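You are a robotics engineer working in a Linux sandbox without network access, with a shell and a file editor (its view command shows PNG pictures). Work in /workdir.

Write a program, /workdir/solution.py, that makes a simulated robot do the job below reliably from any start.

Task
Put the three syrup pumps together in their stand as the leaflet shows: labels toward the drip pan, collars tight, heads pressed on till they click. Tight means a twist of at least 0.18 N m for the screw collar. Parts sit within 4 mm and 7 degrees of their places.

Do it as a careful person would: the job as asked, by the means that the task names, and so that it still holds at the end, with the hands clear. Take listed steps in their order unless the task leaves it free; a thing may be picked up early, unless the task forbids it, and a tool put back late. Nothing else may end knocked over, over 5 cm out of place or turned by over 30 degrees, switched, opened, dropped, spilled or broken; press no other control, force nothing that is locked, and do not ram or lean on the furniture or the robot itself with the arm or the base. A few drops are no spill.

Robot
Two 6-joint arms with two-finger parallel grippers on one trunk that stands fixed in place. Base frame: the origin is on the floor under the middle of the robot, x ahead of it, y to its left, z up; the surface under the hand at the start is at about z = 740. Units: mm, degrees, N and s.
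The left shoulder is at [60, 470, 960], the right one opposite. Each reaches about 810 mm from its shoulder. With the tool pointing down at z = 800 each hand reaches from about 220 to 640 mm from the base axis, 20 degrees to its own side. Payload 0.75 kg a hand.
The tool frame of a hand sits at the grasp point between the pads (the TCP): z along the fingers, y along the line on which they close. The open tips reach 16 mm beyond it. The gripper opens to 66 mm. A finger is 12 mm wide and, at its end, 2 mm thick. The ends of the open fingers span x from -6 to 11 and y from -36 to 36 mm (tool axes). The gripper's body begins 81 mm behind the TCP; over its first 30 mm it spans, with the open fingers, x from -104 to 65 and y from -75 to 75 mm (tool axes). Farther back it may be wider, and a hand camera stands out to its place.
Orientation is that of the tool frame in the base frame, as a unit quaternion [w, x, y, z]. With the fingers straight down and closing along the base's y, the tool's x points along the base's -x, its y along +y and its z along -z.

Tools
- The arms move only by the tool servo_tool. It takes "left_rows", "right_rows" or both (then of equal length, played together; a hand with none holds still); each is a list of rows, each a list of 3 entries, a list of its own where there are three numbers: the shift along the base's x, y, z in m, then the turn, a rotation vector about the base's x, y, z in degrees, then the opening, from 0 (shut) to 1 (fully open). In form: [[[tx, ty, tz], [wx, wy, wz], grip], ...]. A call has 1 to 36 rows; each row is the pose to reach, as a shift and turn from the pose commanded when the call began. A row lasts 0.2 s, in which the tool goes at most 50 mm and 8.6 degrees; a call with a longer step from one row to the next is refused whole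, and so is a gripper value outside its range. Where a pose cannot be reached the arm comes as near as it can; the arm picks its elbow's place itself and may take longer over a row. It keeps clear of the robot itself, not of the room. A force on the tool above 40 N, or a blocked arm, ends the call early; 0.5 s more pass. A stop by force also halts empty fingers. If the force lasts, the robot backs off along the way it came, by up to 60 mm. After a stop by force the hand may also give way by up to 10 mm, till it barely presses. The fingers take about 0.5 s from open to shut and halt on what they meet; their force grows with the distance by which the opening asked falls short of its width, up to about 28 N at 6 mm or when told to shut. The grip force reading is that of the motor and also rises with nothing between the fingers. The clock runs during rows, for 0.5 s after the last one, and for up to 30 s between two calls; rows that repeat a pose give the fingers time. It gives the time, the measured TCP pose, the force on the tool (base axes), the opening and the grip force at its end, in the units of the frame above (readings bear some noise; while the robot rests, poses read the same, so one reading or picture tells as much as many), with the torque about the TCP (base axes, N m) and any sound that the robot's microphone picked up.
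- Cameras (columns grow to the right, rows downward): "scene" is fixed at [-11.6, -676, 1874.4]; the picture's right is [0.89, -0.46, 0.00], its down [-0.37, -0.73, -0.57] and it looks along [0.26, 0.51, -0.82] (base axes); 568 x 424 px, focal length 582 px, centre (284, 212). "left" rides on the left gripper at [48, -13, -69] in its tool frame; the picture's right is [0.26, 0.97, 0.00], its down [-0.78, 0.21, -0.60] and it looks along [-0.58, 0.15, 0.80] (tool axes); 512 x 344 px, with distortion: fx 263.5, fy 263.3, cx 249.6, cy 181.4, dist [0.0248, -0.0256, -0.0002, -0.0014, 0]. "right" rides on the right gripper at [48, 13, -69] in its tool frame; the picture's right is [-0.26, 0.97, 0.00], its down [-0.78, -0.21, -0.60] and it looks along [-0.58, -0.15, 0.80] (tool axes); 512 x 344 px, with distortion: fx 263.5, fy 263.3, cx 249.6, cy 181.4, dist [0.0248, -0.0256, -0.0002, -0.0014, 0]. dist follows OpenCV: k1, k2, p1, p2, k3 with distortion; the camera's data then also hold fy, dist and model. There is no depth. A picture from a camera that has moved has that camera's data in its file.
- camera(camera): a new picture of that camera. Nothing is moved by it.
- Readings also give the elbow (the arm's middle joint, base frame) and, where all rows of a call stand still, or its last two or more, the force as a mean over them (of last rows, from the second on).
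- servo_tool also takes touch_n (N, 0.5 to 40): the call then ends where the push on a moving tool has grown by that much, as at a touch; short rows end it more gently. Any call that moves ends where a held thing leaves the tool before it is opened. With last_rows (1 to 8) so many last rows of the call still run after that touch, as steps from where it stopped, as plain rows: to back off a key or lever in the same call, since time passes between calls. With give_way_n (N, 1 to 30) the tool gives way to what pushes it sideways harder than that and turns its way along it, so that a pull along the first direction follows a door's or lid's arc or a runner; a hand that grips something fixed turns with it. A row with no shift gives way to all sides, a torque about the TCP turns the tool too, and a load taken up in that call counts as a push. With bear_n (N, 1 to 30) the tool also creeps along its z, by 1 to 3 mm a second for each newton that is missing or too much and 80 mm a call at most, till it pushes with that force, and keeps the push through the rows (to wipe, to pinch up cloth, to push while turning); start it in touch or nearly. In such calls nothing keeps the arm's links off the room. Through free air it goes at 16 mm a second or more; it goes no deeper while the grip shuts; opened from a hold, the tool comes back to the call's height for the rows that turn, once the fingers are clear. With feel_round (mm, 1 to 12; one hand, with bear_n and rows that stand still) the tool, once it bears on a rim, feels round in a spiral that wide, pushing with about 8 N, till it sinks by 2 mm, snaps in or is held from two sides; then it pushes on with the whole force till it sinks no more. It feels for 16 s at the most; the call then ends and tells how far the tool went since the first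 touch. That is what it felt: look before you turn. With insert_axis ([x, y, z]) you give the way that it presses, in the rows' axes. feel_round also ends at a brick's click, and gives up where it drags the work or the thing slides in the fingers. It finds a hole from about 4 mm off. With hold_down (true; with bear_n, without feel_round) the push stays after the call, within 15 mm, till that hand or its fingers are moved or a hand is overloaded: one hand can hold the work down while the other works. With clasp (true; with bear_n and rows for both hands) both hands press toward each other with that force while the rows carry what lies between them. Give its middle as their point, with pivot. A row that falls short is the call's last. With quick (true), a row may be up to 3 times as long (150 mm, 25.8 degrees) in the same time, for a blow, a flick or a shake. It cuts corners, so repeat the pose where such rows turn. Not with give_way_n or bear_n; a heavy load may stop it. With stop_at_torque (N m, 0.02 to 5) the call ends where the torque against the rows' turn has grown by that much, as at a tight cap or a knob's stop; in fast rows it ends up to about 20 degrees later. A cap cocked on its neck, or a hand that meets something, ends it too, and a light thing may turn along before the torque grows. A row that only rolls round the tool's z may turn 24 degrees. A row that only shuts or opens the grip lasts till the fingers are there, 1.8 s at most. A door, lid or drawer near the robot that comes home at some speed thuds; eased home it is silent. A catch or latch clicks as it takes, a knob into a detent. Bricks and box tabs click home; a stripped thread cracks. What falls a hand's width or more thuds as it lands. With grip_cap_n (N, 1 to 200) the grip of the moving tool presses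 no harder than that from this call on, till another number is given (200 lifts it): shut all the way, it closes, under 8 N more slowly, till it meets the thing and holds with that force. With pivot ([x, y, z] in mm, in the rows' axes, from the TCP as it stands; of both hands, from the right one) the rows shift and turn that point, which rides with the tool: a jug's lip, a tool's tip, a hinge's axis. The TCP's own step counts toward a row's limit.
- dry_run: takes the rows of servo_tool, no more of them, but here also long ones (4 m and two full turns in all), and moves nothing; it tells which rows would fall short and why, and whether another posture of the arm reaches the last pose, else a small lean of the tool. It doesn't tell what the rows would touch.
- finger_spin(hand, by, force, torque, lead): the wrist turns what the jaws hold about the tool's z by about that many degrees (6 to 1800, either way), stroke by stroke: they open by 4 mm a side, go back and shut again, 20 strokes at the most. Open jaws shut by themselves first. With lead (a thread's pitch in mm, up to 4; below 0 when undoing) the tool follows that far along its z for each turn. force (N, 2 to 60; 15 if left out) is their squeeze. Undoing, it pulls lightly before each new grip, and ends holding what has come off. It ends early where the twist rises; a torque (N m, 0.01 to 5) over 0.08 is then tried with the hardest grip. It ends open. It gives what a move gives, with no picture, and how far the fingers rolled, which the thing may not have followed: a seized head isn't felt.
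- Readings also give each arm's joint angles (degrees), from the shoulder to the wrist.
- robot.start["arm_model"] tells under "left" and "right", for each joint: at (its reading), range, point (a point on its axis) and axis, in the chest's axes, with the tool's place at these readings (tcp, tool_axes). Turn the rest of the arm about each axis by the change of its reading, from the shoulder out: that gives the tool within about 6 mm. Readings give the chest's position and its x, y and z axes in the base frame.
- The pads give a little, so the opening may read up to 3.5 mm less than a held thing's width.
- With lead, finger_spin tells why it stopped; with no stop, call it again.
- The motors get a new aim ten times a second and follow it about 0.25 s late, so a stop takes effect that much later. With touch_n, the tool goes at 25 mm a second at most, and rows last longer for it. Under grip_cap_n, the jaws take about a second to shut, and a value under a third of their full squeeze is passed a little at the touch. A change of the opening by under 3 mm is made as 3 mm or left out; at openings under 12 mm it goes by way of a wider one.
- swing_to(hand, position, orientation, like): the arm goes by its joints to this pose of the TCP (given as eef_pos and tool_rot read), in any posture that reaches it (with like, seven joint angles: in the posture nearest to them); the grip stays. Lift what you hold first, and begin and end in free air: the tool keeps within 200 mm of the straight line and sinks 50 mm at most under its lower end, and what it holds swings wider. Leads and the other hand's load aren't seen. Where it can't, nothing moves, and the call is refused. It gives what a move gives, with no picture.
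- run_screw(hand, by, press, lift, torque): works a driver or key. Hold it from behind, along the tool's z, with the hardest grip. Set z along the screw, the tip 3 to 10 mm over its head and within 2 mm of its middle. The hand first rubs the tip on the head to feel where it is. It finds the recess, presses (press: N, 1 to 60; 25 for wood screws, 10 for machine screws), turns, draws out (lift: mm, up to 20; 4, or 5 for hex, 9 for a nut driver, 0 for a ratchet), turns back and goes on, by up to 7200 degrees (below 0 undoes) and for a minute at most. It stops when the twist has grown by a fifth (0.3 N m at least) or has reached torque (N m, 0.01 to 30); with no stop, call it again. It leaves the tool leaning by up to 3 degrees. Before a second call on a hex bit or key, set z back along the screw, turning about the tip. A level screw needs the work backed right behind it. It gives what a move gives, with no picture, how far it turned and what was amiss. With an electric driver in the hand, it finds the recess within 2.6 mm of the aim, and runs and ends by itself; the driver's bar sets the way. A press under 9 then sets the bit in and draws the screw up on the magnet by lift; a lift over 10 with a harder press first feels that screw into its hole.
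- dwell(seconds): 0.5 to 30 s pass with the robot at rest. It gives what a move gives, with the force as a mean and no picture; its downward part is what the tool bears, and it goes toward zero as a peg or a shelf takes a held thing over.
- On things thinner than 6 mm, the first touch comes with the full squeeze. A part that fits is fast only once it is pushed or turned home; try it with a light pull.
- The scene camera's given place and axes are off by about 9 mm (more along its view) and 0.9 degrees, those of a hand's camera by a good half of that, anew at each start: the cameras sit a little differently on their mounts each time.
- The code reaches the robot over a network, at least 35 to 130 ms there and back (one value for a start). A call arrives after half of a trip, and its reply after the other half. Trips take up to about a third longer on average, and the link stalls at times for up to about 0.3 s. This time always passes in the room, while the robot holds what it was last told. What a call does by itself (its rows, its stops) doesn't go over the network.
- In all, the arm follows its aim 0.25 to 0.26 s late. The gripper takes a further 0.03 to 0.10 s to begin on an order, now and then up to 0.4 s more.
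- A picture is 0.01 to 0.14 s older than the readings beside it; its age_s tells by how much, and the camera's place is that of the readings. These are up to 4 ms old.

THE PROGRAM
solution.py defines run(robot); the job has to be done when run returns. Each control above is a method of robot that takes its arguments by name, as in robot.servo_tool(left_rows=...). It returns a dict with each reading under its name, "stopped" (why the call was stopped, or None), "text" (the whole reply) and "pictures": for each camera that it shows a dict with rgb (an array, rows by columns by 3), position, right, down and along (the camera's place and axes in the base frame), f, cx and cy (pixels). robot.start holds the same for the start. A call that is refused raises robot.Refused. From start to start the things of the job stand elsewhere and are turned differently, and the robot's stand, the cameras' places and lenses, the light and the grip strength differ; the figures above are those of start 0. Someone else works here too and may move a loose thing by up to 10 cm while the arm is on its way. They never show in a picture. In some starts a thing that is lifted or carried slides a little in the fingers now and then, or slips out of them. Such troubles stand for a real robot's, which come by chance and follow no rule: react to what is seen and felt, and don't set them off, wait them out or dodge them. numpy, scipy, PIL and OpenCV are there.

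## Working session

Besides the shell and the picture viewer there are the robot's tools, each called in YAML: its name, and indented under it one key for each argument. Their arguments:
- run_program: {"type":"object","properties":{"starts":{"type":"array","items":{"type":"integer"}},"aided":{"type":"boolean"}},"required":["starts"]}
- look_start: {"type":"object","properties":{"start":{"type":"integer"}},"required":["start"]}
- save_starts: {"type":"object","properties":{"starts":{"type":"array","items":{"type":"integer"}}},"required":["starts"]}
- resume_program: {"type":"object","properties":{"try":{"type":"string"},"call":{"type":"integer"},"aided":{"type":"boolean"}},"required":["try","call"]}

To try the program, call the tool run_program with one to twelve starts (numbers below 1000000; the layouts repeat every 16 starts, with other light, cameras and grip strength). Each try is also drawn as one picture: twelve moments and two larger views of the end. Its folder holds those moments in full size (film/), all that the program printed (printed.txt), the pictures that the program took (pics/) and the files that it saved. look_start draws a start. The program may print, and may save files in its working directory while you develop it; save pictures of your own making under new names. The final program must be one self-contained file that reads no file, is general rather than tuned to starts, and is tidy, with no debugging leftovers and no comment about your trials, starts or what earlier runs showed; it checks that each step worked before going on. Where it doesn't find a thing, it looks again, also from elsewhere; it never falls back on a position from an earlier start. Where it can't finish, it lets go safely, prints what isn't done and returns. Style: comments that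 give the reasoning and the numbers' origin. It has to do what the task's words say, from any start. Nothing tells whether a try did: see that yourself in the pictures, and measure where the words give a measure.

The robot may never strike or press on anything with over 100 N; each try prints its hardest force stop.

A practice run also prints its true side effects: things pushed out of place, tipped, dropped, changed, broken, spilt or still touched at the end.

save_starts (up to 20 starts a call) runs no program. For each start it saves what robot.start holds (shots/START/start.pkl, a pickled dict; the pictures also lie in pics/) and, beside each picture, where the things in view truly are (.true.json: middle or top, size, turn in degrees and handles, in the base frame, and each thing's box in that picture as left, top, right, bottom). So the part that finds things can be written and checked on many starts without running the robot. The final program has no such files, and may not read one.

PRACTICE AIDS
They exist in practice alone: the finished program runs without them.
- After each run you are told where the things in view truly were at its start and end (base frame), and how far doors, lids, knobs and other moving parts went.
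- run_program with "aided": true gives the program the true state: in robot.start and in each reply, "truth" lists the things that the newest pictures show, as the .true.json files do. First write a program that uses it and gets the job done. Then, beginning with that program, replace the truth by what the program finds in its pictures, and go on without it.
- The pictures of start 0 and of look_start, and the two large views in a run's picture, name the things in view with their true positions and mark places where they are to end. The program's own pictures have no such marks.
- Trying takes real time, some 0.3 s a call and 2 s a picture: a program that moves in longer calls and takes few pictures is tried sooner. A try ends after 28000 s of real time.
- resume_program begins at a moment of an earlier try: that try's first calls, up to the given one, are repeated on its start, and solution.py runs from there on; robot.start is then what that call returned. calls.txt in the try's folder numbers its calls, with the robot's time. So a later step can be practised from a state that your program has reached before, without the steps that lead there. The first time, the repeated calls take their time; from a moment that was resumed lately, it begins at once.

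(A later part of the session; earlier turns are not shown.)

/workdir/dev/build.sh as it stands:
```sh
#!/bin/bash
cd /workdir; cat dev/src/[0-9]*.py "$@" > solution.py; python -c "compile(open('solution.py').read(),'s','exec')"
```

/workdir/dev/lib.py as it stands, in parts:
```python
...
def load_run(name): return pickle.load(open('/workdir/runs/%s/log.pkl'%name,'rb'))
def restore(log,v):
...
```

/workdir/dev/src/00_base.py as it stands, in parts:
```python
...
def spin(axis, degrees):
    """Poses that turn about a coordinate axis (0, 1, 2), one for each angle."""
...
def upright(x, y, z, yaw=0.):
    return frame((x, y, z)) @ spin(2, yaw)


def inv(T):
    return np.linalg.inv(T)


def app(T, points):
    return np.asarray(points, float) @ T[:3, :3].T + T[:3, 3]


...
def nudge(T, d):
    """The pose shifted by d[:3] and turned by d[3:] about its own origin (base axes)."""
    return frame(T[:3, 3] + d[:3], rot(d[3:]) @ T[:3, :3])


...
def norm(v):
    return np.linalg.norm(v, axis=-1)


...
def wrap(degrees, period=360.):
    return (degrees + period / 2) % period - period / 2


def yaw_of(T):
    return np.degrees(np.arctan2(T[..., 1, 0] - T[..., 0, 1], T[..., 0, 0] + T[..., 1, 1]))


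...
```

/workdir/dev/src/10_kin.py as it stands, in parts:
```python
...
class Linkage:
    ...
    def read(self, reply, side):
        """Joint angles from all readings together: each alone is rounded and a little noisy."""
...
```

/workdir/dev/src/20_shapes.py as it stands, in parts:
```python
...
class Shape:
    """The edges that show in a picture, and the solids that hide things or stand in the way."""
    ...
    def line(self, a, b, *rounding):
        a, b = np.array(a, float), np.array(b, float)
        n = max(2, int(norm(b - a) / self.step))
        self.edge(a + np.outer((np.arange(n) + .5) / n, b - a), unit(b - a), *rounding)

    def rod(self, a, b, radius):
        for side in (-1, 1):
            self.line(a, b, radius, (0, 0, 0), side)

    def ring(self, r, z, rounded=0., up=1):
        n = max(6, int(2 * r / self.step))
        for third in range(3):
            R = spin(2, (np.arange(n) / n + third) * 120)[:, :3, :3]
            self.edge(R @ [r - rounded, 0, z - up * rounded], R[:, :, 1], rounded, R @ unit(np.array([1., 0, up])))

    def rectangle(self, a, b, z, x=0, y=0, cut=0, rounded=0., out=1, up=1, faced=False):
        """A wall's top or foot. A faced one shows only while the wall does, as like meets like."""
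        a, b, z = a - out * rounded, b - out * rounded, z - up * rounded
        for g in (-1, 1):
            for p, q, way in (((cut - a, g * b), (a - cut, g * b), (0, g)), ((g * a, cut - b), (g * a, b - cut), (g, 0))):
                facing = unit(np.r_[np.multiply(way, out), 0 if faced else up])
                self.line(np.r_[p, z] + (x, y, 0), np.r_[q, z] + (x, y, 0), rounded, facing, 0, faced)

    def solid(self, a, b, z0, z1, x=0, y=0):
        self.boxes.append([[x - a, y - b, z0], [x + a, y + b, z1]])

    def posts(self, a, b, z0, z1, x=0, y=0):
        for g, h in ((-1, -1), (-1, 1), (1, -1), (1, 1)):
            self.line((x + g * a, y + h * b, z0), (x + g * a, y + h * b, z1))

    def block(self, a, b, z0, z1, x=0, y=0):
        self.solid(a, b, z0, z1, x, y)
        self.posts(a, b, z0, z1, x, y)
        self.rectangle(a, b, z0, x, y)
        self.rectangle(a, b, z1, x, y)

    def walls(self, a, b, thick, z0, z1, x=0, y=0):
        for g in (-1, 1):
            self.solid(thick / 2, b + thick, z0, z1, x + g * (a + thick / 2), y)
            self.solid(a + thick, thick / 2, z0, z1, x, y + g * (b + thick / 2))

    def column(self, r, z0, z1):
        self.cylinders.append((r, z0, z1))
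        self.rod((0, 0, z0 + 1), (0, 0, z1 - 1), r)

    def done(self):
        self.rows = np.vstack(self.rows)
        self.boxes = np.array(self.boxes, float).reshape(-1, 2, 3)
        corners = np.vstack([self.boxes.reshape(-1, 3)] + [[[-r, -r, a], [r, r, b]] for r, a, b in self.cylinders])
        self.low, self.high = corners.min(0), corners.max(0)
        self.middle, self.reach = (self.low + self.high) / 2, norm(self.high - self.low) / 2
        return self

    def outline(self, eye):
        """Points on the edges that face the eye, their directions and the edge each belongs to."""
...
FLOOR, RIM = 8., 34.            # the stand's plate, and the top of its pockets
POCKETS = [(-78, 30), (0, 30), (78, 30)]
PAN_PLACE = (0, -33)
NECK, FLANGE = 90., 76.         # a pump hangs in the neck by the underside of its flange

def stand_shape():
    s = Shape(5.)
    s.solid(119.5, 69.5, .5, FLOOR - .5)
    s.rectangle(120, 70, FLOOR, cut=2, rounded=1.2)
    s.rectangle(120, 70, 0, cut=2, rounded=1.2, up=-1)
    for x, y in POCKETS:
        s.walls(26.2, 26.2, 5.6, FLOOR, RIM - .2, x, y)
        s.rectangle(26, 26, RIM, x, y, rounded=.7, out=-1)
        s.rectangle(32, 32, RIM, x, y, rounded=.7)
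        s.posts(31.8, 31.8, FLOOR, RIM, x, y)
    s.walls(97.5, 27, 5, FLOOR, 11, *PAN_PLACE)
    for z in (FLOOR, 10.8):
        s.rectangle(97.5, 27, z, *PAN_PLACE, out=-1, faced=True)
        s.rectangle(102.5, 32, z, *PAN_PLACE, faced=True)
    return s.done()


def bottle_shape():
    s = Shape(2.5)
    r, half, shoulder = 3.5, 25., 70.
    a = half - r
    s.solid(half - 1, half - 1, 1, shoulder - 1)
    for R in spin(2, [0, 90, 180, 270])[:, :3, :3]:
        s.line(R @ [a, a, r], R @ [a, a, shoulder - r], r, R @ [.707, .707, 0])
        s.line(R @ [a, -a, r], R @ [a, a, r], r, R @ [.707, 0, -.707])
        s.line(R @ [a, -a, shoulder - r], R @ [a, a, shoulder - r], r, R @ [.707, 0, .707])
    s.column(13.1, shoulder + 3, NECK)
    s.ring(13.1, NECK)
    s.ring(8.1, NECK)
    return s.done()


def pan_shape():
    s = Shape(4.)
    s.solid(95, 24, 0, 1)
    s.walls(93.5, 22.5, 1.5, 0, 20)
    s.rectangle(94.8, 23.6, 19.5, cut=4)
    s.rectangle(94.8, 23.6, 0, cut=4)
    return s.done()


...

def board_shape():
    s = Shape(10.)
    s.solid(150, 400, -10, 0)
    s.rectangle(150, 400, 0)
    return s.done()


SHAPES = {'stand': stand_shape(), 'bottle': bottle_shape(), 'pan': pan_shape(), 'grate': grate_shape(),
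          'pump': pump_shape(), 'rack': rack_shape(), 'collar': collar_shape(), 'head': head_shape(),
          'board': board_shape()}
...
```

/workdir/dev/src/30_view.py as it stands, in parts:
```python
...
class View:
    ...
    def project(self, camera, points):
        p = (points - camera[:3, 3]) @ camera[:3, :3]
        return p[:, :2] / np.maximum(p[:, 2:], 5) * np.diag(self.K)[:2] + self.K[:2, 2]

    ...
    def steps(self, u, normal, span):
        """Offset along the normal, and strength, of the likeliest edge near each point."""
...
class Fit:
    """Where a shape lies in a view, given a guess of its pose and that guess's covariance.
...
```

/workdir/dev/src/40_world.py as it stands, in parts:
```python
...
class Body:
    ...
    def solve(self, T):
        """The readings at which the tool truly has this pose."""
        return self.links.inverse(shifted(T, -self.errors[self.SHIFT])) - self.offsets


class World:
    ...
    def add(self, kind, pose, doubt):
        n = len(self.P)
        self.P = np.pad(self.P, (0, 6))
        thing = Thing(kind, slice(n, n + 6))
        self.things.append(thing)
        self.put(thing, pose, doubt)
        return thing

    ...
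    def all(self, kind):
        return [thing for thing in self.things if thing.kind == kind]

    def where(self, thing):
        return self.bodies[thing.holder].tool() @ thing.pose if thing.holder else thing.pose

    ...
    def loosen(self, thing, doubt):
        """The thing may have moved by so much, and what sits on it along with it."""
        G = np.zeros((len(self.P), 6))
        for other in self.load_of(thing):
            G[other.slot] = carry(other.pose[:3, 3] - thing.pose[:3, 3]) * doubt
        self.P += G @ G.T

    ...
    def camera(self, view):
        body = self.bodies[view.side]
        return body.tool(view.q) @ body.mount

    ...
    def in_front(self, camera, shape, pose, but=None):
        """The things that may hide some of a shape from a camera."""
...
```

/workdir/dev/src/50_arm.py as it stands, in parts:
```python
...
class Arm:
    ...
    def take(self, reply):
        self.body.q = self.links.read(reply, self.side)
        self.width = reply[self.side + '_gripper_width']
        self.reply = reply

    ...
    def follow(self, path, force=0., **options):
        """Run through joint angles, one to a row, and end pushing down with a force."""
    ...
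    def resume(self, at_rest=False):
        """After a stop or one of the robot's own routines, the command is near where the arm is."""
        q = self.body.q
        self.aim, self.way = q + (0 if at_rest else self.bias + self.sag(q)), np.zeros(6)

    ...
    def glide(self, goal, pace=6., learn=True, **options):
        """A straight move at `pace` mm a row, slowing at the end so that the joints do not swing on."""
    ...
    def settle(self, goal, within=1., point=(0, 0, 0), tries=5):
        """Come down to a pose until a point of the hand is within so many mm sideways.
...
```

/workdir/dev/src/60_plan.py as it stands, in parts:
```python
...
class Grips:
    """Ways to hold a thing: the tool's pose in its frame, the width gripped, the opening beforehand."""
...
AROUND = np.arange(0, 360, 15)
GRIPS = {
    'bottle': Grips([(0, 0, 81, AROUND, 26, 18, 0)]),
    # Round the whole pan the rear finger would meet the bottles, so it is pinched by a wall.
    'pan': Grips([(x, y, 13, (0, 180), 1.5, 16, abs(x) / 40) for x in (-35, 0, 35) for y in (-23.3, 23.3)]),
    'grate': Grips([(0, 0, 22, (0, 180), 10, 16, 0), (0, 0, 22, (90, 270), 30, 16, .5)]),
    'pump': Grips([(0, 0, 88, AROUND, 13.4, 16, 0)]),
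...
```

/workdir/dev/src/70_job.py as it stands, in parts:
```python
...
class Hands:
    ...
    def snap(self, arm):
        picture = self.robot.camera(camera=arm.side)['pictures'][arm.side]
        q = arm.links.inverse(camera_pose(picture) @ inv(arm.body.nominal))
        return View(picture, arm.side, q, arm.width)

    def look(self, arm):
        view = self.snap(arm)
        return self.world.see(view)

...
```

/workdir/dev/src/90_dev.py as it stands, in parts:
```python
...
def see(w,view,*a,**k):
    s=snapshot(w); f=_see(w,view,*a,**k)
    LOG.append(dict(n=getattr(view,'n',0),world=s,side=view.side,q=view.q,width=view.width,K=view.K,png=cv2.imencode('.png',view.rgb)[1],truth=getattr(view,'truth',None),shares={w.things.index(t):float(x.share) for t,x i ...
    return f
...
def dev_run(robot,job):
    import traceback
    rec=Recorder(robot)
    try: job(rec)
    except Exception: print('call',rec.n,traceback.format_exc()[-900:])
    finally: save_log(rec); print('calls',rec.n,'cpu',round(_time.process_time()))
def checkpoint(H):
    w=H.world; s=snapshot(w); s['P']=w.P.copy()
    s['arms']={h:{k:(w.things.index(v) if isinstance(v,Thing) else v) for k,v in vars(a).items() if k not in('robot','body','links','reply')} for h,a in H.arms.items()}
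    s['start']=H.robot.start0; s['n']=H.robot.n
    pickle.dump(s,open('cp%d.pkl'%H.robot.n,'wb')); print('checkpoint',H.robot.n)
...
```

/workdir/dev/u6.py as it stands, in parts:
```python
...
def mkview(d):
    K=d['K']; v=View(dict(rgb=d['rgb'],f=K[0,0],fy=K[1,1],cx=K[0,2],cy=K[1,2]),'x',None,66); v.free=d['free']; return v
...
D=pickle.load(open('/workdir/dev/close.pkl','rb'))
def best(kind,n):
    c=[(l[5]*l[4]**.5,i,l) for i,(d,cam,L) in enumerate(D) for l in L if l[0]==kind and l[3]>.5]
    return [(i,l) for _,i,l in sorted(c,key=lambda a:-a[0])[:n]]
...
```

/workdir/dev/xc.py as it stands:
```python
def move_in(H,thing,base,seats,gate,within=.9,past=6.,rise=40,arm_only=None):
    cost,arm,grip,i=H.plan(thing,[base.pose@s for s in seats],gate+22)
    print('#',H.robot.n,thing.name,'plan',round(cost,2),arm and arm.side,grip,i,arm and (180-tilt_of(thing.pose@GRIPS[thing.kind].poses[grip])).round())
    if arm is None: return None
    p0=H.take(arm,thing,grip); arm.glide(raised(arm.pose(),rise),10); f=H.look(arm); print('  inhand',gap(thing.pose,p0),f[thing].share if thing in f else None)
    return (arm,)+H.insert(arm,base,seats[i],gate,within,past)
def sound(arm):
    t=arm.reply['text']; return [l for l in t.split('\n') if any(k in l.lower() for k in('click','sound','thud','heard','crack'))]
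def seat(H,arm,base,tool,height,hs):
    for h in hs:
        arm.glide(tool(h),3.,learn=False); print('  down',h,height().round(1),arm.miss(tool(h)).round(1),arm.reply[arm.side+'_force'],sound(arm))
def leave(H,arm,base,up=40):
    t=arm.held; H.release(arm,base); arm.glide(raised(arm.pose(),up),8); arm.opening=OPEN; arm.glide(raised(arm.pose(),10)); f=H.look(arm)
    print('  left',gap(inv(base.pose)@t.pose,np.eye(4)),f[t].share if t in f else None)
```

View /workdir/dev/v.png

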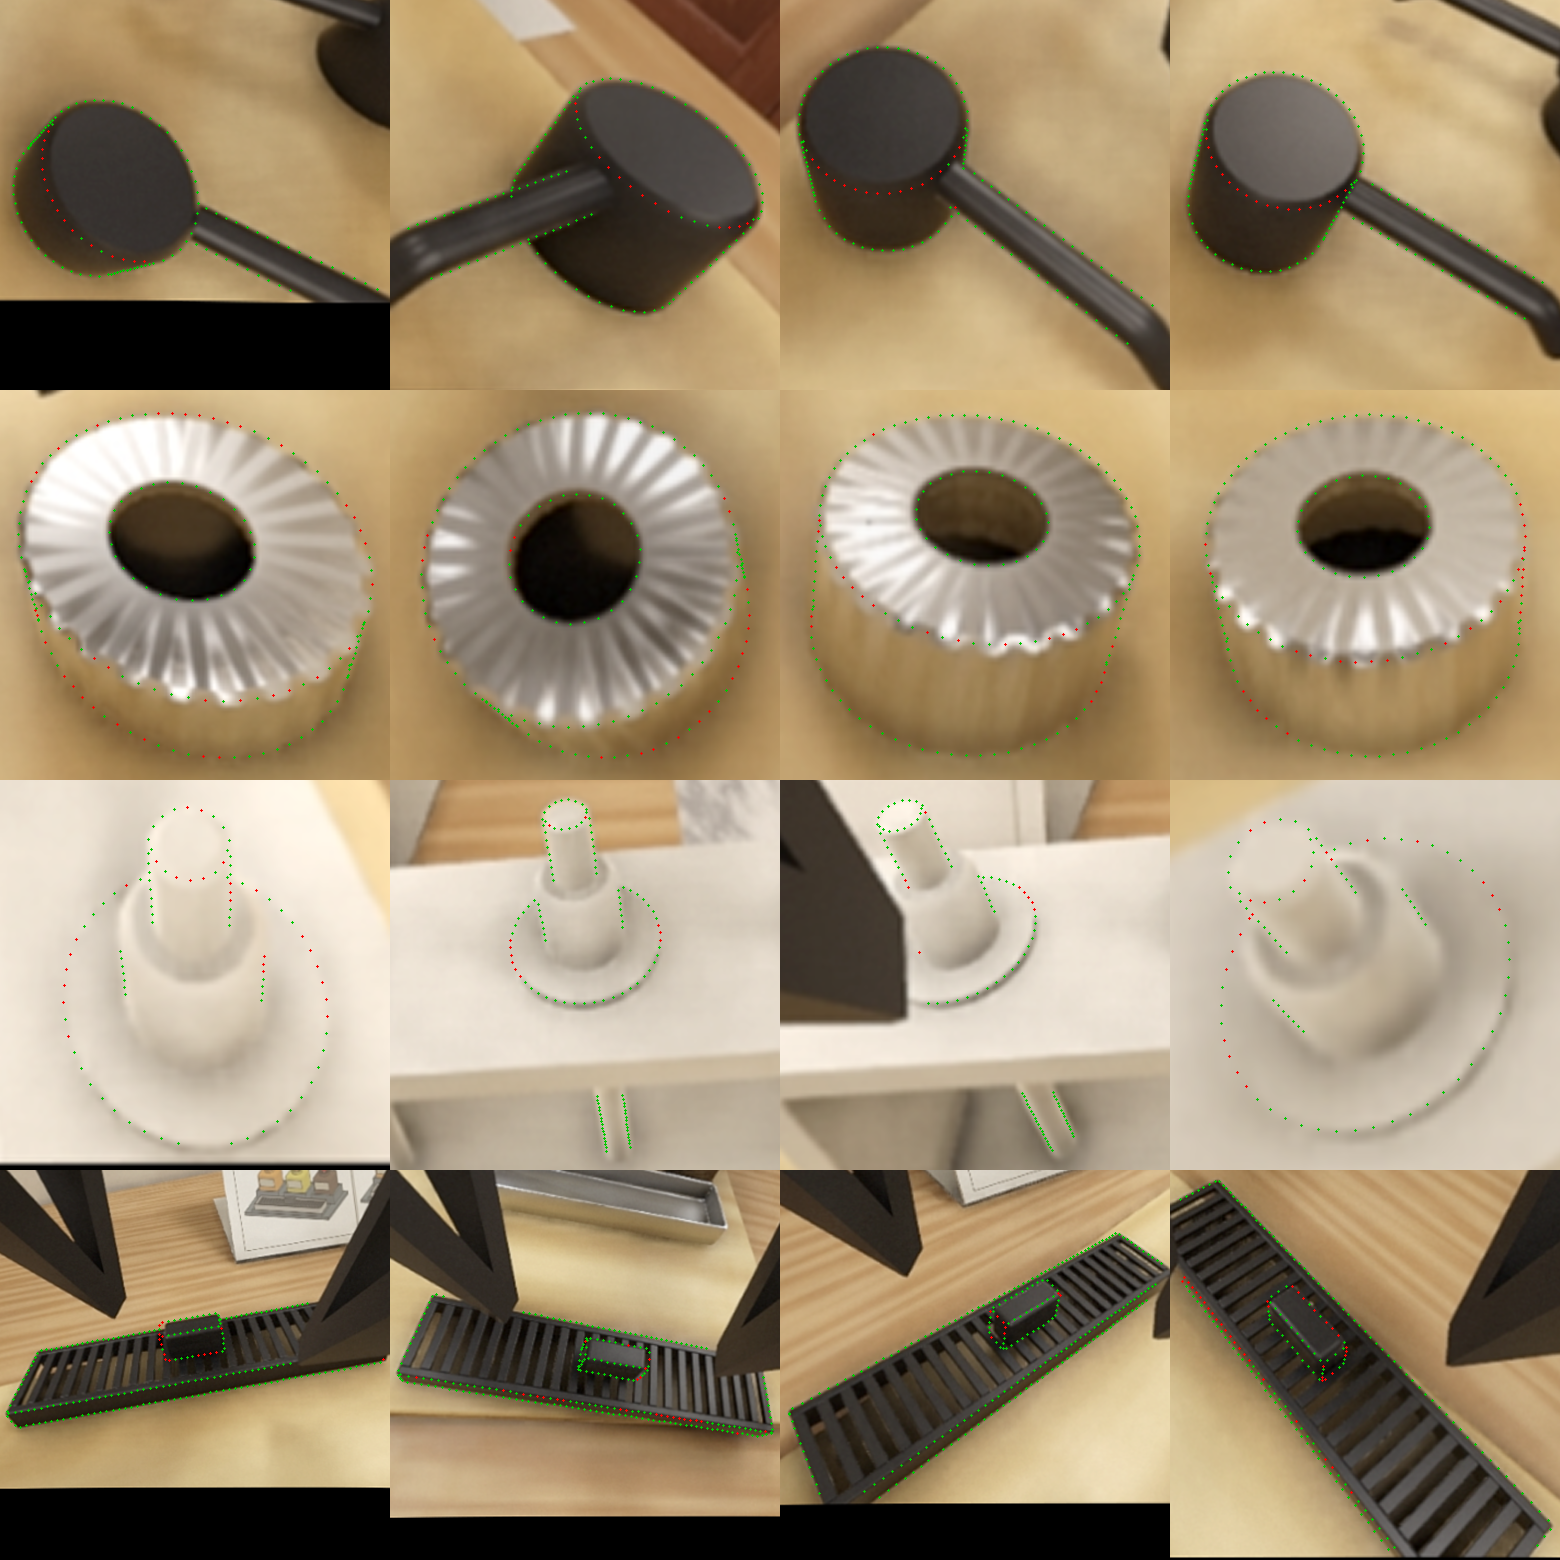

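```bash
cd /workdir; cat > dev/u7.py <<'E'
exec(open('/workdir/dev/lib.py').read())
out=[]
for name,lo in (('018_start7',0),('016_start7',12),('017_start7',0)):
    log=load_run(name)
    for v in log['views'][lo:]:
        w,view=restore(log,v); f=w.see(view); cam=w.camera(view)
        out.append((dict(rgb=view.rgb,K=view.K,free=view.free),cam,[(t.kind,t.name,w.where(t).copy(),float(x.share),x.count,float(x.scale.mean()),[([k for k,s in SHAPES.items() if s is o[0]][0],o[1]) for o in w.in_front(cam,t.shape,w.where(t),t)]) for t,x in f.items()]))
pickle.dump(out,open('/workdir/dev/close.pkl','wb'))
E
python dev/u7.py
cat > dev/u8.py <<'E'
import sys; argv=sys.argv; sys.argv=argv[:1]
exec(open('/workdir/dev/u6.py').read())
def stand(r0=1.2,a=26,b=32,r1=.7,rim=34,pitch=78,py=30,fy=-36,fa=96.3,fb=25.2,ft=4.6,fz=13.8,f0=8,L=120,W=70):
    s = Shape(5.); s.solid(119.5, 69.5, .5, FLOOR - .5)
    s.rectangle(L, W, FLOOR, cut=2, rounded=r0); s.rectangle(L, W, 0, cut=2, rounded=r0, up=-1)
    for x in (-pitch,0,pitch):
        s.walls(26.2, 26.2, 5.6, FLOOR, RIM - .2, x, py)
        s.rectangle(a,a, rim, x, py, rounded=r1, out=-1); s.rectangle(b,b, rim, x, py, rounded=r1); s.posts(b-.2,b-.2, FLOOR, RIM, x, py)
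    s.walls(96.5, 25.4, 4.2, FLOOR, 13.5, 0,-36)
    for z in (f0, fz):
        s.rectangle(fa,fb, z, 0,fy, out=-1, faced=True); s.rectangle(fa+ft,fb+ft, z, 0,fy, faced=True)
    return s.done()
def bottle(r=3.5,half=25.,shoulder=70.,rn=13.1,rt=13.1,rh=8.1,rb=3.5,rs=3.5,top=90):
    s = Shape(2.5); a = half - r; s.solid(23.5,23.5, 1.5, 68)
    for R in spin(2, [0, 90, 180, 270])[:, :3, :3]:
        s.line(R @ [a, a, 4], R @ [a, a, 66], r, R @ [.707, .707, 0])
        s.line(R @ [half-rb, -21, rb], R @ [half-rb, 21, rb], rb, R @ [.707, 0, -.707])
        s.line(R @ [half-rs, -21, shoulder - rs], R @ [half-rs, 21, shoulder - rs], rs, R @ [.707, 0, .707])
    s.column(rn, 73, NECK-.4); s.cylinders=[(12.6,73,89.6)]; s.ring(rt, top); s.ring(rh, top)
    return s.done()
def pan(a=94.8,b=23.6,z=19.5,a0=94.8,b0=23.6,z0=0.):
    s = Shape(4.); s.solid(94, 23, 0.5, 1); s.walls(93.5, 22.3, .8, 0.5, 19)
    s.rectangle(a,b,z, cut=4); s.rectangle(a0,b0,z0, cut=4)
    return s.done()
def grate(a=90,b=20,z=11,z0=0,ka=14,kb=5,kz=28,kr=1.):
    s = Shape(3.); s.solid(89.5, 19.5, .5, 10.5); s.posts(a,b, 0, 11); s.rectangle(a,b,z)
    for y in (-b, b): s.line((-90, y, z0), (90, y, z0))
    s.solid(13.5,4.5,11,27.5); s.rectangle(ka,kb,kz,rounded=kr); s.posts(ka-.3,kb-.3,12,27)
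    return s.done()
def pump(rt=2.7,rb=7.2,rf=13,f0=76,f1=78,ru=6.7,rs=3.5,top=108,rr=1.,zb=60.,rz=7.,zu=92,rv=6.):
    s = Shape(1.5); s.column(rt, 0, 52); s.column(rb, 61, FLANGE); s.ring(rz,zb); s.ring(rf, f0); s.ring(rf, f1)
    s.column(ru, 78, 91); s.column(rs, 92, 108); s.ring(rs, top, rr); s.ring(rv,zu)
    s.cylinders=[(2.4,0,52),(6.6,61,76),(12.5,76.3,77.7),(6.2,78,90),(3.2,92,107.5)]
    return s.done()
def rack(a=85,b=22,z0=76,z1=84,fa=85,fb=30,fz=4,x=81,t=4):
    s = Shape(4.); s.block(a,b,z0,z1); s.block(fa,fb,0,fz)
    for g in (-x, x): s.solid(t,b, fz, z0, g); s.posts(t,b,4,76, g)
    return s.done()
def collar(r=18,r0=18,r1=18,rh=7.5,z=18,zh=18):
    s = Shape(1.5); s.column(r, 0, 18); s.ring(r0, 0); s.ring(r1, z); s.ring(rh, zh); s.cylinders=[(17,.5,17.3)]
    return s.done()
def head(r=12.3,rb=1.,rt=2.,z=22,sz=17,sz2=17,sr=2.9,tr=2.6,ty=-51.,tz=12.):
    s = Shape(1.5); s.column(r, 0, 21); s.ring(r, 0, rb, -1); s.ring(r, z, rt); s.cylinders=[(11.7,1,20.5)]
    s.rod((0, -14, sz), (0, -44, sz2), sr); s.rod((0,-46.5,15.8),(0,ty,tz),tr); s.solid(2, 17, 15, 19, 0, -29)
    return s.done()
import inspect
def fitdims(f,fixed=(),minscale=1.,n=45):
    kind=f.__name__; p={k:float(v.default) for k,v in inspect.signature(f).parameters.items()}; names=[k for k in p if k not in fixed]; p0=dict(p)
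    L=[(mkview(D[i][0]),D[i][1],l[2],[(SHAPES[k],T) for k,T in l[6]]) for i,l in best(kind,n) if l[5]>minscale]
    for it in range(5):
        S=f(**p); Ss=[f(**{**p,k:p[k]+1e-3}) for k in names]; A=np.eye(len(names))/1.5**2; b=np.array([p0[k]-p[k] for k in names])/1.5**2; sh=[]
        for j,(v,cam,T,oth) in enumerate(L):
            cov=np.diag([1,1,1,.5,.5,1.])**2; x=Fit(v,cam,S,T,cov*(.5 if it==0 else .1),oth)
            if not x.count: continue
            sh.append(x.share); T=nudge(T,x.move); L[j]=(v,cam,T,oth); eye=app(inv(T),cam[:3,3]); 
            P=S.outline(eye)[0]; idx=[int(np.argmin(norm(P-q))) for q in x.points]; Jp=[]
            for S2 in Ss:
                P2=S2.outline(eye)[0]; near=norm(P2[None]-P[idx][:,None]); k=near.argmin(1); d=np.where(near.min(1)[:,None]<.01,P2[k]-P[idx],0)/1e-3
                Jp.append(((v.project(cam,app(T,P[idx]+d*.01))-v.project(cam,app(T,P[idx])))*x.normal).sum(1)/.01)
            span=(2.5,2,1.5,1,1)[it]; off,st=v.steps(x.u,x.normal,span); wt=st/(1+(off/(.7*span))**2); wt=wt/(.25+np.bincount(x.group,wt)[x.group]*.09)
            J=np.einsum('na,nai->ni',x.normal,x.motion); Jp=np.array(Jp).T
            Hxx=J.T@(J*wt[:,None])+np.linalg.inv(cov); Hxp=J.T@(Jp*wt[:,None]); K=np.linalg.solve(Hxx,Hxp)
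            A+=Jp.T@(Jp*wt[:,None])-Hxp.T@K; b+=Jp.T@(wt*off)-K.T@(J.T@(wt*off))
        d=np.linalg.solve(A,b)
        for k,e in zip(names,d): p[k]+=e
        if it in(0,4): print(kind,len(sh),'share %.3f'%np.mean(sh))
    print('  ',', '.join('%s %.2f(%.2f)'%(k,p[k],s) for k,s in zip(names,np.sqrt(np.diag(np.linalg.inv(A))))))
for k in argv[1:]:
    fitdims(globals()[k],{'stand':('L','W'),'bottle':('top',),'collar':('z',),'head':('z',),'pump':('top',),'grate':('a',),'rack':('a','z1'),'pan':('a',)}[k],.8)
E
export OMP_NUM_THREADS=1 OPENBLAS_NUM_THREADS=1; python dev/u8.py stand bottle pan grate > /tmp/a.txt & python dev/u8.py pump rack collar head; wait; cat /tmp/a.txt
```

```text
pump 45 share 0.662
pump 45 share 0.709
   rt 3.18(0.03), rb 7.17(0.11), rf 12.87(0.02), f0 78.01(0.08), f1 78.21(0.08), ru 6.86(0.02), rs 3.49(0.02), rr 0.42(0.09), zb 62.95(0.24), rz 7.41(0.08), zu 94.31(0.06), rv 5.45(0.02)
rack 40 share 0.824
rack 40 share 0.826
   b 21.96(0.04), z0 76.22(0.09), fa 84.91(0.09), fb 29.79(0.06), fz 3.48(0.09), x 81.15(0.06), t 3.77(0.04)
collar 45 share 0.796
collar 45 share 0.813
   r 17.90(0.03), r0 18.00(0.04), r1 17.75(0.03), rh 7.29(0.03), zh 18.52(0.05)
head 45 share 0.970
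head 45 share 0.971
   r 12.20(0.02), rb -0.20(0.13), rt 2.84(0.14), sz 17.13(0.12), sz2 17.38(0.15), sr 2.71(0.02), tr 2.61(0.03), ty -50.05(0.93), tz 11.30(1.18)
stand 45 share 0.897
stand 45 share 0.918
   r0 1.54(0.14), a 25.68(0.03), b 31.81(0.02), r1 0.08(0.08), rim 33.64(0.07), pitch 78.06(0.04), py 30.12(0.04), fy -36.06(0.05), fa 95.92(0.12), fb 24.75(0.09), ft 4.82(0.15), fz 13.06(0.13), f0 8.42(0.13)
bottle 45 share 0.874
bottle 45 share 0.913
   r 4.22(0.24), half 25.01(0.06), shoulder 70.13(0.32), rn 13.89(0.03), rt 13.08(0.03), rh 8.22(0.02), rb 2.82(0.39), rs 4.56(0.55)
pan 45 share 0.909
pan 45 share 0.920
   b 23.27(0.05), z 19.76(0.20), a0 95.61(0.29), b0 23.24(0.64), z0 0.43(1.22)
grate 39 share 0.874
grate 39 share 0.901
   b 19.69(0.03), z 11.54(0.19), z0 0.71(0.21), ka 13.99(0.03), kb 5.47(0.03), kz 28.23(0.19), kr 1.61(0.14)
```

```bash
cd /workdir; python - <<'E'
p='dev/src/20_shapes.py'; s=open(p).read()
a=s.index("def stand_shape"); b=s.index("def board_shape")
s=s[:a]+'''def stand_shape():
    s = Shape(5.)
    s.solid(119.5, 69.5, .5, FLOOR - .5)
    s.rectangle(120, 70, FLOOR, cut=2, rounded=1.5)
    s.rectangle(120, 70, 0, cut=2, rounded=1.5, up=-1)
    for x, y in POCKETS:
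        s.walls(25.9, 25.9, 5.8, FLOOR, 33.6, x, y)
        s.rectangle(25.7, 25.7, 33.7, x, y)
        s.rectangle(31.8, 31.8, 33.7, x, y)
        s.posts(31.6, 31.6, FLOOR, RIM, x, y)
    s.walls(96, 24.9, 4.6, FLOOR, 13, *PAN_PLACE)
    for z in (8.4, 13.1):
        s.rectangle(95.9, 24.8, z, *PAN_PLACE, out=-1, faced=True)
        s.rectangle(100.7, 29.6, z, *PAN_PLACE, faced=True)
    return s.done()


def bottle_shape():
    s = Shape(2.5)
    r, half, shoulder = 4., 25., 70.
    a = half - r
    s.solid(half - 1, half - 1, 1, shoulder - 1)
    for R in spin(2, [0, 90, 180, 270])[:, :3, :3]:
        s.line(R @ [a, a, r], R @ [a, a, shoulder - r], r, R @ [.707, .707, 0])
        s.line(R @ [a, -a, r], R @ [a, a, r], r, R @ [.707, 0, -.707])
        s.line(R @ [a, -a, shoulder - r], R @ [a, a, shoulder - r], r, R @ [.707, 0, .707])
    s.cylinders.append((13, shoulder, NECK))
    s.rod((0, 0, 74), (0, 0, 88), 13.9)     # over the thread
    s.ring(13.1, NECK)
    s.ring(8.2, NECK)
    return s.done()


def pan_shape():
    s = Shape(4.)
    s.solid(95, 23.5, 0, 1)
    s.walls(94, 22.7, 1, 0, 19.6)
    s.rectangle(94.8, 23.3, 19.8, cut=4)
    s.rectangle(95, 23.4, .3, cut=4)
    return s.done()


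def grate_shape():
    s = Shape(3.)
    s.solid(90, 19.7, 0, 11.5)
    s.posts(90, 19.7, 0, 11.5)
    s.rectangle(90, 19.7, 11.5)
    for y in (-19.7, 19.7):
        s.line((-90, y, .7), (90, y, .7))
    s.solid(13.6, 5.1, 11.5, 27.8)
    s.posts(13.7, 5.2, 12, 27)
    s.rectangle(14, 5.5, 28.2, rounded=1.6)
    return s.done()


def pump_shape():
    s = Shape(1.5)
    s.column(3.1, 0, 58)
    s.column(7.2, 63, FLANGE)
    s.ring(7.3, 63)
    s.cylinders.append((12.8, FLANGE, 78))
    s.ring(12.9, 78.1)
    s.column(6.9, 78, 92)
    s.ring(5.5, 94.3)
    s.column(3.5, 94, 108)
    s.ring(3.5, 108, .4)
    return s.done()


def rack_shape():
    s = Shape(4.)
    s.block(85, 22, 76, 84)
    s.block(85, 30, 0, 3.5)
    for x in (-81, 81):
        s.solid(4, 22, 4, 76, x)
        s.posts(4, 22, 4, 76, x)
    return s.done()


def collar_shape():
    s = Shape(1.5)
    s.column(17.9, 0, 18)
    s.ring(18, 0)
    s.ring(17.8, 18)
    s.ring(7.3, 18.4)
    return s.done()


def head_shape():
    s = Shape(1.5)
    s.cylinders += [(12.2, 0, 19.5), (10.5, 19.5, 21.8)]
    s.rod((0, 0, 1), (0, 0, 19), 12.2)
    s.ring(12.2, 0)
    s.ring(12.2, 22, 2.8)
    s.rod((0, -14, 17.1), (0, -44, 17.4), 2.7)
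    s.rod((0, -46.5, 15.8), (0, -50, 11.3), 2.6)
    s.solid(2, 20, 15, 19, 0, -32)
    return s.done()


'''+s[b:]
s=s.replace("PAN_PLACE = (0, -33)","PAN_PLACE = (0, -36)")
open(p,'w').write(s)
E
cat > dev/x2.py <<'E'
def tr(robot,name,base):
    for t in robot.truth[-1]:
        if name in t['name']: return app(inv(base.pose),t['centre']).round(1),round(wrap(t['yaw']-yaw_of(base.pose),180)),t['tilt'],t['foot_top_z']
def job(robot):
    H=resume(robot,'/workdir/runs/016_start7/cp109.pkl'); w=H.world; stand=w.all('stand')[0]
    pan=w.all('pan')[0]; w.loosen(stand,[1.5,1.5,0,0,0,.5])
    arm,tool,height=move_in(H,pan,stand,[upright(*PAN_PLACE,FLOOR,a) for a in(0,180)],14,1.2,past=4)
    for k,(mode,aside) in enumerate([('plain',(0,0)),('rub',(0,2.5)),('rub',(2,-2.5)),('feel',(0,2.5)),('feel',(2,-2.5))]):
        arm.glide(tool(12,aside)); w.loosen(pan,[.3,.2,.5,1,2,.5]); H.look(arm); arm.settle(tool(8,aside),1.)
        if mode!='feel': arm.glide(tool(-2,aside),3,learn=False)
        else: arm.glide(tool(5,aside),3,learn=False)
        h0=height(); H.snap(arm); t0=tr(robot,'pan',stand)
        if mode=='rub':
            a=np.linspace(0,4*np.pi,25)[1:]; r=5*np.minimum(1,np.minimum(a,4*np.pi-a)/3)
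            arm.follow(arm.body.solve(np.array([tool(-2,np.add(aside,(x*np.cos(b),x*np.sin(b)))) for x,b in zip(r,a)])))
        if mode=='feel':
            r=robot.servo_tool(**{arm.side+'_rows':[[[0,0,0],[0,0,0],0]]*2},bear_n=8,feel_round=5,insert_axis=[0,0,-1]); arm.take(r); arm.resume(); print(r['stopped'],r['text'][:600])
        H.snap(arm); print(mode,aside,'h',h0.round(1),height().round(1),t0,tr(robot,'pan',stand),arm.reply[arm.side+'_force'])
    leave(H,arm,stand); print(tr(robot,'pan',stand))
def run(robot): dev_run(robot,job)
E
dev/build.sh dev/xc.py dev/x2.py
```

```text
(no output)
```

resume_program:
  try: "016_start7"
  call: 109
  aided: true

```text
start 7: the program ran to its end; ended at 344 s after 68 calls; force stops 0; side effects: none; picture: runs/019_start7/film.png
truly, at the start (base frame, mm): pump stand middle [433.0, -8.0, 767.0], turned 135.0 degrees; honey bottle middle [297.0, 410.0, 795.0], turned -89.0 degrees; pump middle [528.0, -196.0, 812.0], turned -89.0 degrees; mustard bottle middle [338.0, 277.0, 795.0], turned -150.0 degrees; pump middle [529.0, -246.0, 812.0], turned -89.0 degrees; molasses bottle middle [366.0, 365.0, 795.0], turned 101.0 degrees; pump middle [529.0, -296.0, 812.0], turned -89.0 degrees; drip pan middle [433.0, 288.0, 760.0], turned -89.0 degrees; drip grate middle [560.0, 297.0, 764.0], turned -96.0 degrees; screw collar middle [413.0, -185.0, 759.0], turned -155.0 degrees; pump head middle [338.0, -173.0, 761.0], turned -89.0 degrees; screw collar middle [379.0, -272.0, 759.0], turned -90.0 degrees; pump head middle [328.0, -226.0, 761.0], turned 93.0 degrees; screw collar middle [434.0, -350.0, 759.0], turned -134.0 degrees; pump head middle [508.0, -381.0, 761.0], turned -58.0 degrees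; pump drainer middle [529.0, -246.0, 792.0], turned -89.0 degrees
truly, at the end (base frame, mm): pump stand middle [435.0, -6.0, 767.0], turned 135.0 degrees; honey bottle middle [469.0, -83.0, 803.0], turned 136.0 degrees; pump middle [528.0, -196.0, 812.0], turned -89.0 degrees; mustard bottle middle [413.0, -27.0, 803.0], turned 135.0 degrees; pump middle [529.0, -246.0, 812.0], turned -89.0 degrees; molasses bottle middle [359.0, 28.0, 803.0], turned 135.0 degrees; pump middle [529.0, -296.0, 812.0], turned -89.0 degrees; drip pan middle [457.0, 15.0, 771.0], turned -45.0 degrees; drip grate middle [560.0, 297.0, 764.0], turned -96.0 degrees; screw collar middle [413.0, -185.0, 759.0], turned -155.0 degrees; pump head middle [338.0, -173.0, 761.0], turned -89.0 degrees; screw collar middle [379.0, -272.0, 759.0], turned -90.0 degrees; pump head middle [328.0, -226.0, 761.0], turned 93.0 degrees; screw collar middle [434.0, -350.0, 759.0], turned -134.0 degrees; pump head middle [508.0, -381.0, 761.0], turned -58.0 degrees; maple work board middle [436.0, 18.0, 745.0], turned -89.0 degrees
# 109 pan plan 3.68 left 43 1 10.0
  width 2.2 1.5 [-0.3  0.1 -0.3  0.   0.1 -0. ]
  inhand [ 0.02  0.36  0.19  1.08  0.87 -0.01] 0.92495537
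  try (0, 0) True [-0.7  0.1 -0.2] [ 0.5 -0.8  0.7 -0.1 -0.1 -0.1] h 9.3 [-3.7, 5.5, -0.2]
plain (0, 0) h -0.1 -0.1 (array([ -0.2, -36. ,  18.9]), -1, 1, [758.0, 781.0]) (array([ -0.2, -36. ,  18.9]), -1, 1, [758.0, 781.0]) [-6.1, 8.9, 0.3]
rub (0, 2.5) h 5.4 5.8 (array([ -1.6, -38.8,  24.9]), -1, 2, [764.0, 786.0]) (array([ -1.6, -40.2,  24.9]), -1, 2, [764.0, 786.0]) [6.6, -6.8, -0.4]
rub (2, -2.5) h 3.4 2.1 (array([ -0.2, -34.5,  22.9]), -2, 5, [758.0, 788.0]) (array([ -0.2, -35.9,  21.9]), -1, 5, [758.0, 785.0]) [-0.9, 0.7, -1.4]
stopped in row 2 (left hand): it sank and bears again, or is held from two sides; the commanded pose is now the measured one time_s: 308.9
left_eef_pos: [475.7, 27.9, 777.3]
left_tool_rot: [0.039, 0.406, 0.911, -0.064]
left_force: [-0.8, 1.0, 0.7]
left_mean force: [-0.95, -0.78, 8.29]
left_moment: [-0.04, -0.06, 0.11]
left_gripper_width: 2.4
left_finger_force: 27.2
left_joint angles: [45.0, 61.9, 0.0, 42.4, 5.6, 69.1, -4.8]
left_elbow: [266.9, 263.0, 1049.0]
right_eef_pos: [330.9, -467.9, 1032.1]
right_tool_rot: [-0.01, -0.002, 1.0, 0.029]
right_force: [-0.4, 0.3, 0.1]
right_mean force: [0.03, -0.03, 0.0]
right_moment: [0.03, 0.0, -0.01]
right_gripper_width: 65.9
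right_finger_force: 0.1
right_joint angles: [-2.0, -1
feel (0, 2.5) h 9.6 0.8 (array([ -0.8, -39.5,  28.9]), -2, 6, [766.0, 792.0]) (array([  0.5, -35.2,  20.9]), -1, 7, [758.0, 784.0]) [-0.8, 1.0, 0.7]
None time_s: 338.5
left_eef_pos: [478.8, 28.9, 776.6]
left_tool_rot: [0.022, 0.397, 0.913, -0.085]
left_force: [-11.0, -0.9, 5.6]
left_mean force: [-1.95, -2.67, 8.47]
left_moment: [-0.27, 0.13, -0.05]
left_gripper_width: 2.2
left_finger_force: 27.1
left_joint angles: [43.8, 63.6, 0.0, 39.3, 8.7, 71.6, -5.6]
left_elbow: [272.9, 265.9, 1040.0]
right_eef_pos: [330.9, -467.9, 1032.1]
right_tool_rot: [-0.01, -0.002, 1.0, 0.029]
right_force: [-0.2, -0.2, 0.2]
right_mean force: [-0.04, -0.03, -0.01]
right_moment: [0.01, 0.0, 0.01]
right_gripper_width: 65.9
right_finger_force: 0.0
right_joint angles: [-2.
feel (2, -2.5) h 2.7 2.3 (array([  0.7, -35.2,  21.9]), -2, 8, [759.0, 785.0]) (array([ -0. , -37.4,  21.9]), -2, 11, [758.0, 786.0]) [-11.0, -0.9, 5.6]
  left [  -0.58  -31.68   14.53   -2.13    6.1  -179.63] 0.95159316
(array([  0.1, -32.7,  20.9]), 0, 8, [758.0, 785.0])
calls 177 cpu 2
```

```bash
cd /workdir; tail -2 runs/017_start7/calls.txt | cut -c1-200; cat >> dev/xc.py <<'E'
def tr(robot,name,base,r=400):
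    c=[(norm(app(inv(base.pose),t['centre'])[:2]),t) for t in robot.truth[-1] if name in t['name']]
    if c:
        t=min(c,key=lambda a:a[0])[1]; return app(inv(base.pose),t['centre']).round(1).tolist(),round(wrap(t['yaw']-yaw_of(base.pose))),t['tilt'],t['foot_top_z']
def brief(r): return r['stopped'],[l for l in r['text'].split('\n') if not l.startswith(('left_','right_','chest','time_s'))]
E
cat > dev/x2.py <<'E'
def job(robot):
    H=resume(robot,'/workdir/runs/017_start7/cp235.pkl'); w=H.world; stand=w.all('stand')[0]
    B={t.name:t for t in w.all('bottle')}; B=[B[n] for n in('honey','mustard','molasses')]
    GRIPS['collar']=Grips([(0, 0, 11, AROUND, 36, 16, 0)],(0,))
    for b,c in zip(B[:2],w.all('collar')):
        r=move_in(H,c,b,[upright(0,0,76,a) for a in range(0,360,30)],46,1.,10,rise=40)
        if not r: continue
        arm,tool,height=r; seat(H,arm,b,tool,height,(24,16,10,6,2,-1)); H.look(arm); print(tr(robot,'collar',b)); checkpoint(H)
        for k in range(2):
            r=robot.finger_spin(hand=arm.side,by=720,force=15,torque=.3,lead=3); arm.take(r); arm.resume(); print(brief(r),arm.width,height())
            arm.opening=arm.width; H.snap(arm); print(tr(robot,'collar',b))
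            if r['stopped']: break
        leave(H,arm,b); print(tr(robot,'collar',b)); checkpoint(H)
def run(robot): dev_run(robot,job)
E
dev/build.sh dev/xc.py dev/x2.py
```

```text
234 433.1 s servo_tool
235 433.2 s camera
```

resume_program:
  try: "017_start7"
  call: 235
  aided: true

```text
start 7: the program ran to its end; ended at 690 s after 63 calls; force stops 0; side effects: none; picture: runs/020_start7/film.png
truly, at the start (base frame, mm): pump stand middle [433.0, -8.0, 767.0], turned 135.0 degrees; honey bottle middle [297.0, 410.0, 795.0], turned -89.0 degrees; pump middle [528.0, -196.0, 812.0], turned -89.0 degrees; mustard bottle middle [338.0, 277.0, 795.0], turned -150.0 degrees; pump middle [529.0, -246.0, 812.0], turned -89.0 degrees; molasses bottle middle [366.0, 365.0, 795.0], turned 101.0 degrees; pump middle [529.0, -296.0, 812.0], turned -89.0 degrees; drip pan middle [433.0, 288.0, 760.0], turned -89.0 degrees; drip grate middle [560.0, 297.0, 764.0], turned -96.0 degrees; screw collar middle [413.0, -185.0, 759.0], turned -155.0 degrees; pump head middle [338.0, -173.0, 761.0], turned -89.0 degrees; screw collar middle [379.0, -272.0, 759.0], turned -90.0 degrees; pump head middle [328.0, -226.0, 761.0], turned 93.0 degrees; screw collar middle [434.0, -350.0, 759.0], turned -134.0 degrees; pump head middle [508.0, -381.0, 761.0], turned -58.0 degrees; pump drainer middle [529.0, -246.0, 792.0], turned -89.0 degrees
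truly, at the end (base frame, mm): pump stand middle [434.0, -8.0, 767.0], turned 135.0 degrees; honey bottle middle [467.0, -84.0, 803.0], turned 134.0 degrees; pump middle [358.0, 28.0, 826.0], turned -46.0 degrees; mustard bottle middle [412.0, -29.0, 803.0], turned 135.0 degrees; pump middle [412.0, -29.0, 826.0], turned -76.0 degrees; molasses bottle middle [358.0, 27.0, 803.0], turned 135.0 degrees; pump middle [469.0, -84.0, 826.0], turned -59.0 degrees; drip pan middle [457.0, 16.0, 771.0], turned -45.0 degrees; drip grate middle [458.0, 15.0, 779.0], turned -45.0 degrees; screw collar middle [467.0, -84.0, 849.0], turned 86.0 degrees; pump head middle [338.0, -173.0, 761.0], turned -89.0 degrees; screw collar middle [412.0, -29.0, 849.0], turned 150.0 degrees; pump head middle [328.0, -226.0, 761.0], turned 93.0 degrees; screw collar middle [434.0, -350.0, 759.0], turned -134.0 degrees; pump head middle [508.0, -381.0, 761.0], turned -58.0 degrees; maple work board middle [436.0, 18.0, 745.0], turned -89.0 degrees
# 235 collar plan 2.54 right 11 3 1.0
  width 34.4 36 [ 0.1 -0.7 -0.7 -0.1 -0.1  0. ]
  inhand [ 0.19 -0.45 -0.89 -0.28 -1.2  -0.01] 0.746443
  try (0, 0) True [-0.4  0.3 -0.2] [ 0.5  1.9  2.4  0.1 -0.3 -0.1] h 33.6 [-9.1, -8.1, -1.1]
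  down 24 24.1 [-1.   0.5 -0.1 -0.2  0.3 -0.1] [-0.1, -0.6, 1.7] []
  down 16 15.1 [ 0.8 -0.4  0.8  0.   0.1 -0.2] [-3.8, -4.7, 0.1] []
  down 10 10.9 [ 0.3 -0.4 -0.9 -0.3 -0.  -0.1] [-1.2, -0.4, 1.3] []
  down 6 7.5 [-0.3  0.4 -1.5 -0.3  0.1 -0. ] [0.9, 1.6, 4.9] []
  down 2 6.8 [ 0.3 -1.1 -4.9 -0.3  0.4 -0.2] [-6.5, -5.6, 5.8] []
  down -1 7.0 [-0.2 -1.2 -8.  -0.4  0.6 -0.3] [0.7, 1.2, 9.2] []
([0.3, -0.2, 91.7], 90, 0, [841.0, 859.0])
checkpoint 259
('the arm has no room for the strokes', ['fingers rolled: 143.0', 'strokes: 5', 'stopped: the arm has no room for the strokes']) 35.4 8.79969334092732
([-0.4, 0.5, 90.7], -50, 0, [840.0, 858.0])
  left [ -0.49  -0.16  81.92   1.96   2.53 -75.15] 0.8879676
([0.3, -0.2, 90.7], -50, 0, [840.0, 858.0])
checkpoint 265
# 265 collar plan 2.66 right 8 5 1.0
  width 35.4 36 [-0.3  0.2 -0.4  0.1 -0.   0.1]
  inhand [ 0.31 -0.27 -0.62  0.44 -0.14 -0.04] 0.7726036
  try (0, 0) True [1.  0.3 0. ] [-1.9 -0.6 -1.9 -0.1  0.4 -0.1] h 37.9 [1.1, 1.1, 2.1]
  down 24 25.5 [-0.3 -0.7 -1.6 -0.3  0.1 -0. ] [-1.2, -1.4, 2.0] []
  down 16 16.0 [-0.9  0.8 -0.   0.1  0.1  0. ] [-3.0, -3.5, 0.2] []
  down 10 12.9 [-1.2  0.  -2.9 -0.2  0.3  0. ] [3.4, 3.4, 6.6] []
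  down 6 12.2 [-1.7 -0.6 -6.3 -0.4  0.4  0. ] [1.0, 0.9, 6.8] []
  down 2 6.3 [-1.1 -1.2 -4.4 -0.4  0.3  0. ] [3.5, 3.9, 6.9] []
  down -1 6.3 [-1.  -1.5 -7.4 -0.5  0.3 -0. ] [1.3, -0.4, 8.5] []
([-0.5, -1.9, 91.2], 150, 1, [841.0, 860.0])
checkpoint 290
(None, ['fingers rolled: 153.0', 'strokes: 5']) 65.8 -25.642933709228373
([0.2, -1.2, 90.2], 15, 0, [840.0, 858.0])
('the arm has no room for the strokes', ['fingers rolled: 3.0', 'strokes: 3', 'stopped: the arm has no room for the strokes']) 51.7 -44.3432462454075
([-0.5, -0.5, 90.2], 15, 0, [840.0, 858.0])
  left [  1.46  -6.69  31.66   1.94  -1.28 -21.2 ] None
([-0.5, -0.5, 90.2], 15, 0, [840.0, 858.0])
checkpoint 298
calls 298 cpu 3
```

```bash
cd /workdir; python - <<'E'
exec(open('/workdir/dev/lib.py').read())
log=load_run('020_start7')
for n,name,k,r in log['calls']:
    if 257<=n<=262 or 288<=n<=295: print(n,name,r['time_s'],r['right_eef_pos'],r['right_joint angles'],r['right_gripper_width'],r['right_force'],r['right_moment'])
print(log['start']['arm_model']['right']['range'])
ims=[cv2.imdecode(v['png'],1)[::-1,::-1,::-1] for v in log['views']]
print([v['n'] for v in log['views']])
E
ls runs/020_start7/pics | tail -8
```

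```text
257 servo_tool 467.6 [470.3, -86.0, 861.4] [42.1, 51.3, 0.0, 46.5, 2.8, 84.2, 9.9] 34.4 [-6.5, -5.6, 5.8] [0.02, -0.11, 0.03]
258 servo_tool 469.2 [470.7, -85.8, 861.4] [42.1, 51.1, 0.0, 46.8, 2.8, 83.8, 9.8] 34.4 [0.7, 1.2, 9.2] [-0.19, -0.05, 0.04]
260 finger_spin 525.7 [468.2, -88.0, 863.7] [42.0, 51.2, 0.0, 46.2, 3.1, 85.4, 175.0] 35.4 [4.2, 3.5, 2.4] [-0.15, 0.01, 0.04]
262 servo_tool 527.4 [468.3, -87.9, 863.7] [42.0, 51.1, 0.0, 46.5, 3.1, 85.1, 175.0] 49.0 [-1.1, -0.5, 0.0] [0.08, -0.08, -0.01]
288 servo_tool 573.2 [416.5, -29.8, 861.3] [50.1, 50.5, 0.0, 48.1, 2.6, 81.4, 4.5] 35.4 [3.5, 3.9, 6.9] [-0.14, -0.15, 0.03]
289 servo_tool 574.8 [416.2, -29.5, 861.1] [50.1, 50.4, 0.0, 48.1, 2.6, 81.3, 4.5] 35.4 [1.3, -0.4, 8.5] [-0.25, -0.01, 0.04]
291 finger_spin 634.7 [413.2, -32.2, 829.1] [49.9, 53.1, 0.0, 49.2, 3.6, 79.5, 175.1] 65.8 [2.5, 4.9, 0.5] [-0.08, 0.0, 0.08]
293 finger_spin 684.7 [415.6, -30.6, 810.5] [49.9, 56.9, 0.0, 45.5, 3.1, 80.9, 175.3] 51.7 [3.5, 4.4, 4.2] [0.12, 0.14, -0.06]
295 servo_tool 686.2 [415.6, -30.6, 810.4] [49.9, 56.9, 0.0, 45.6, 3.1, 80.8, 175.3] 65.4 [0.8, 1.3, 0.2] [-0.01, 0.04, 0.02]
[[-175.0, 175.0], [-104.0, 70.0], [0.0, 0.0], [2.0, 178.0], [-175.0, 175.0], [-105.0, 126.0], [-175.0, 175.0]]
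[237, 239, 245, 247, 250, 259, 265, 268, 270, 275, 277, 280, 290, 298]
333_right.json
333_right.png
336_right.json
336_right.png
339_right.json
339_right.png
343_right.json
343_right.png
```

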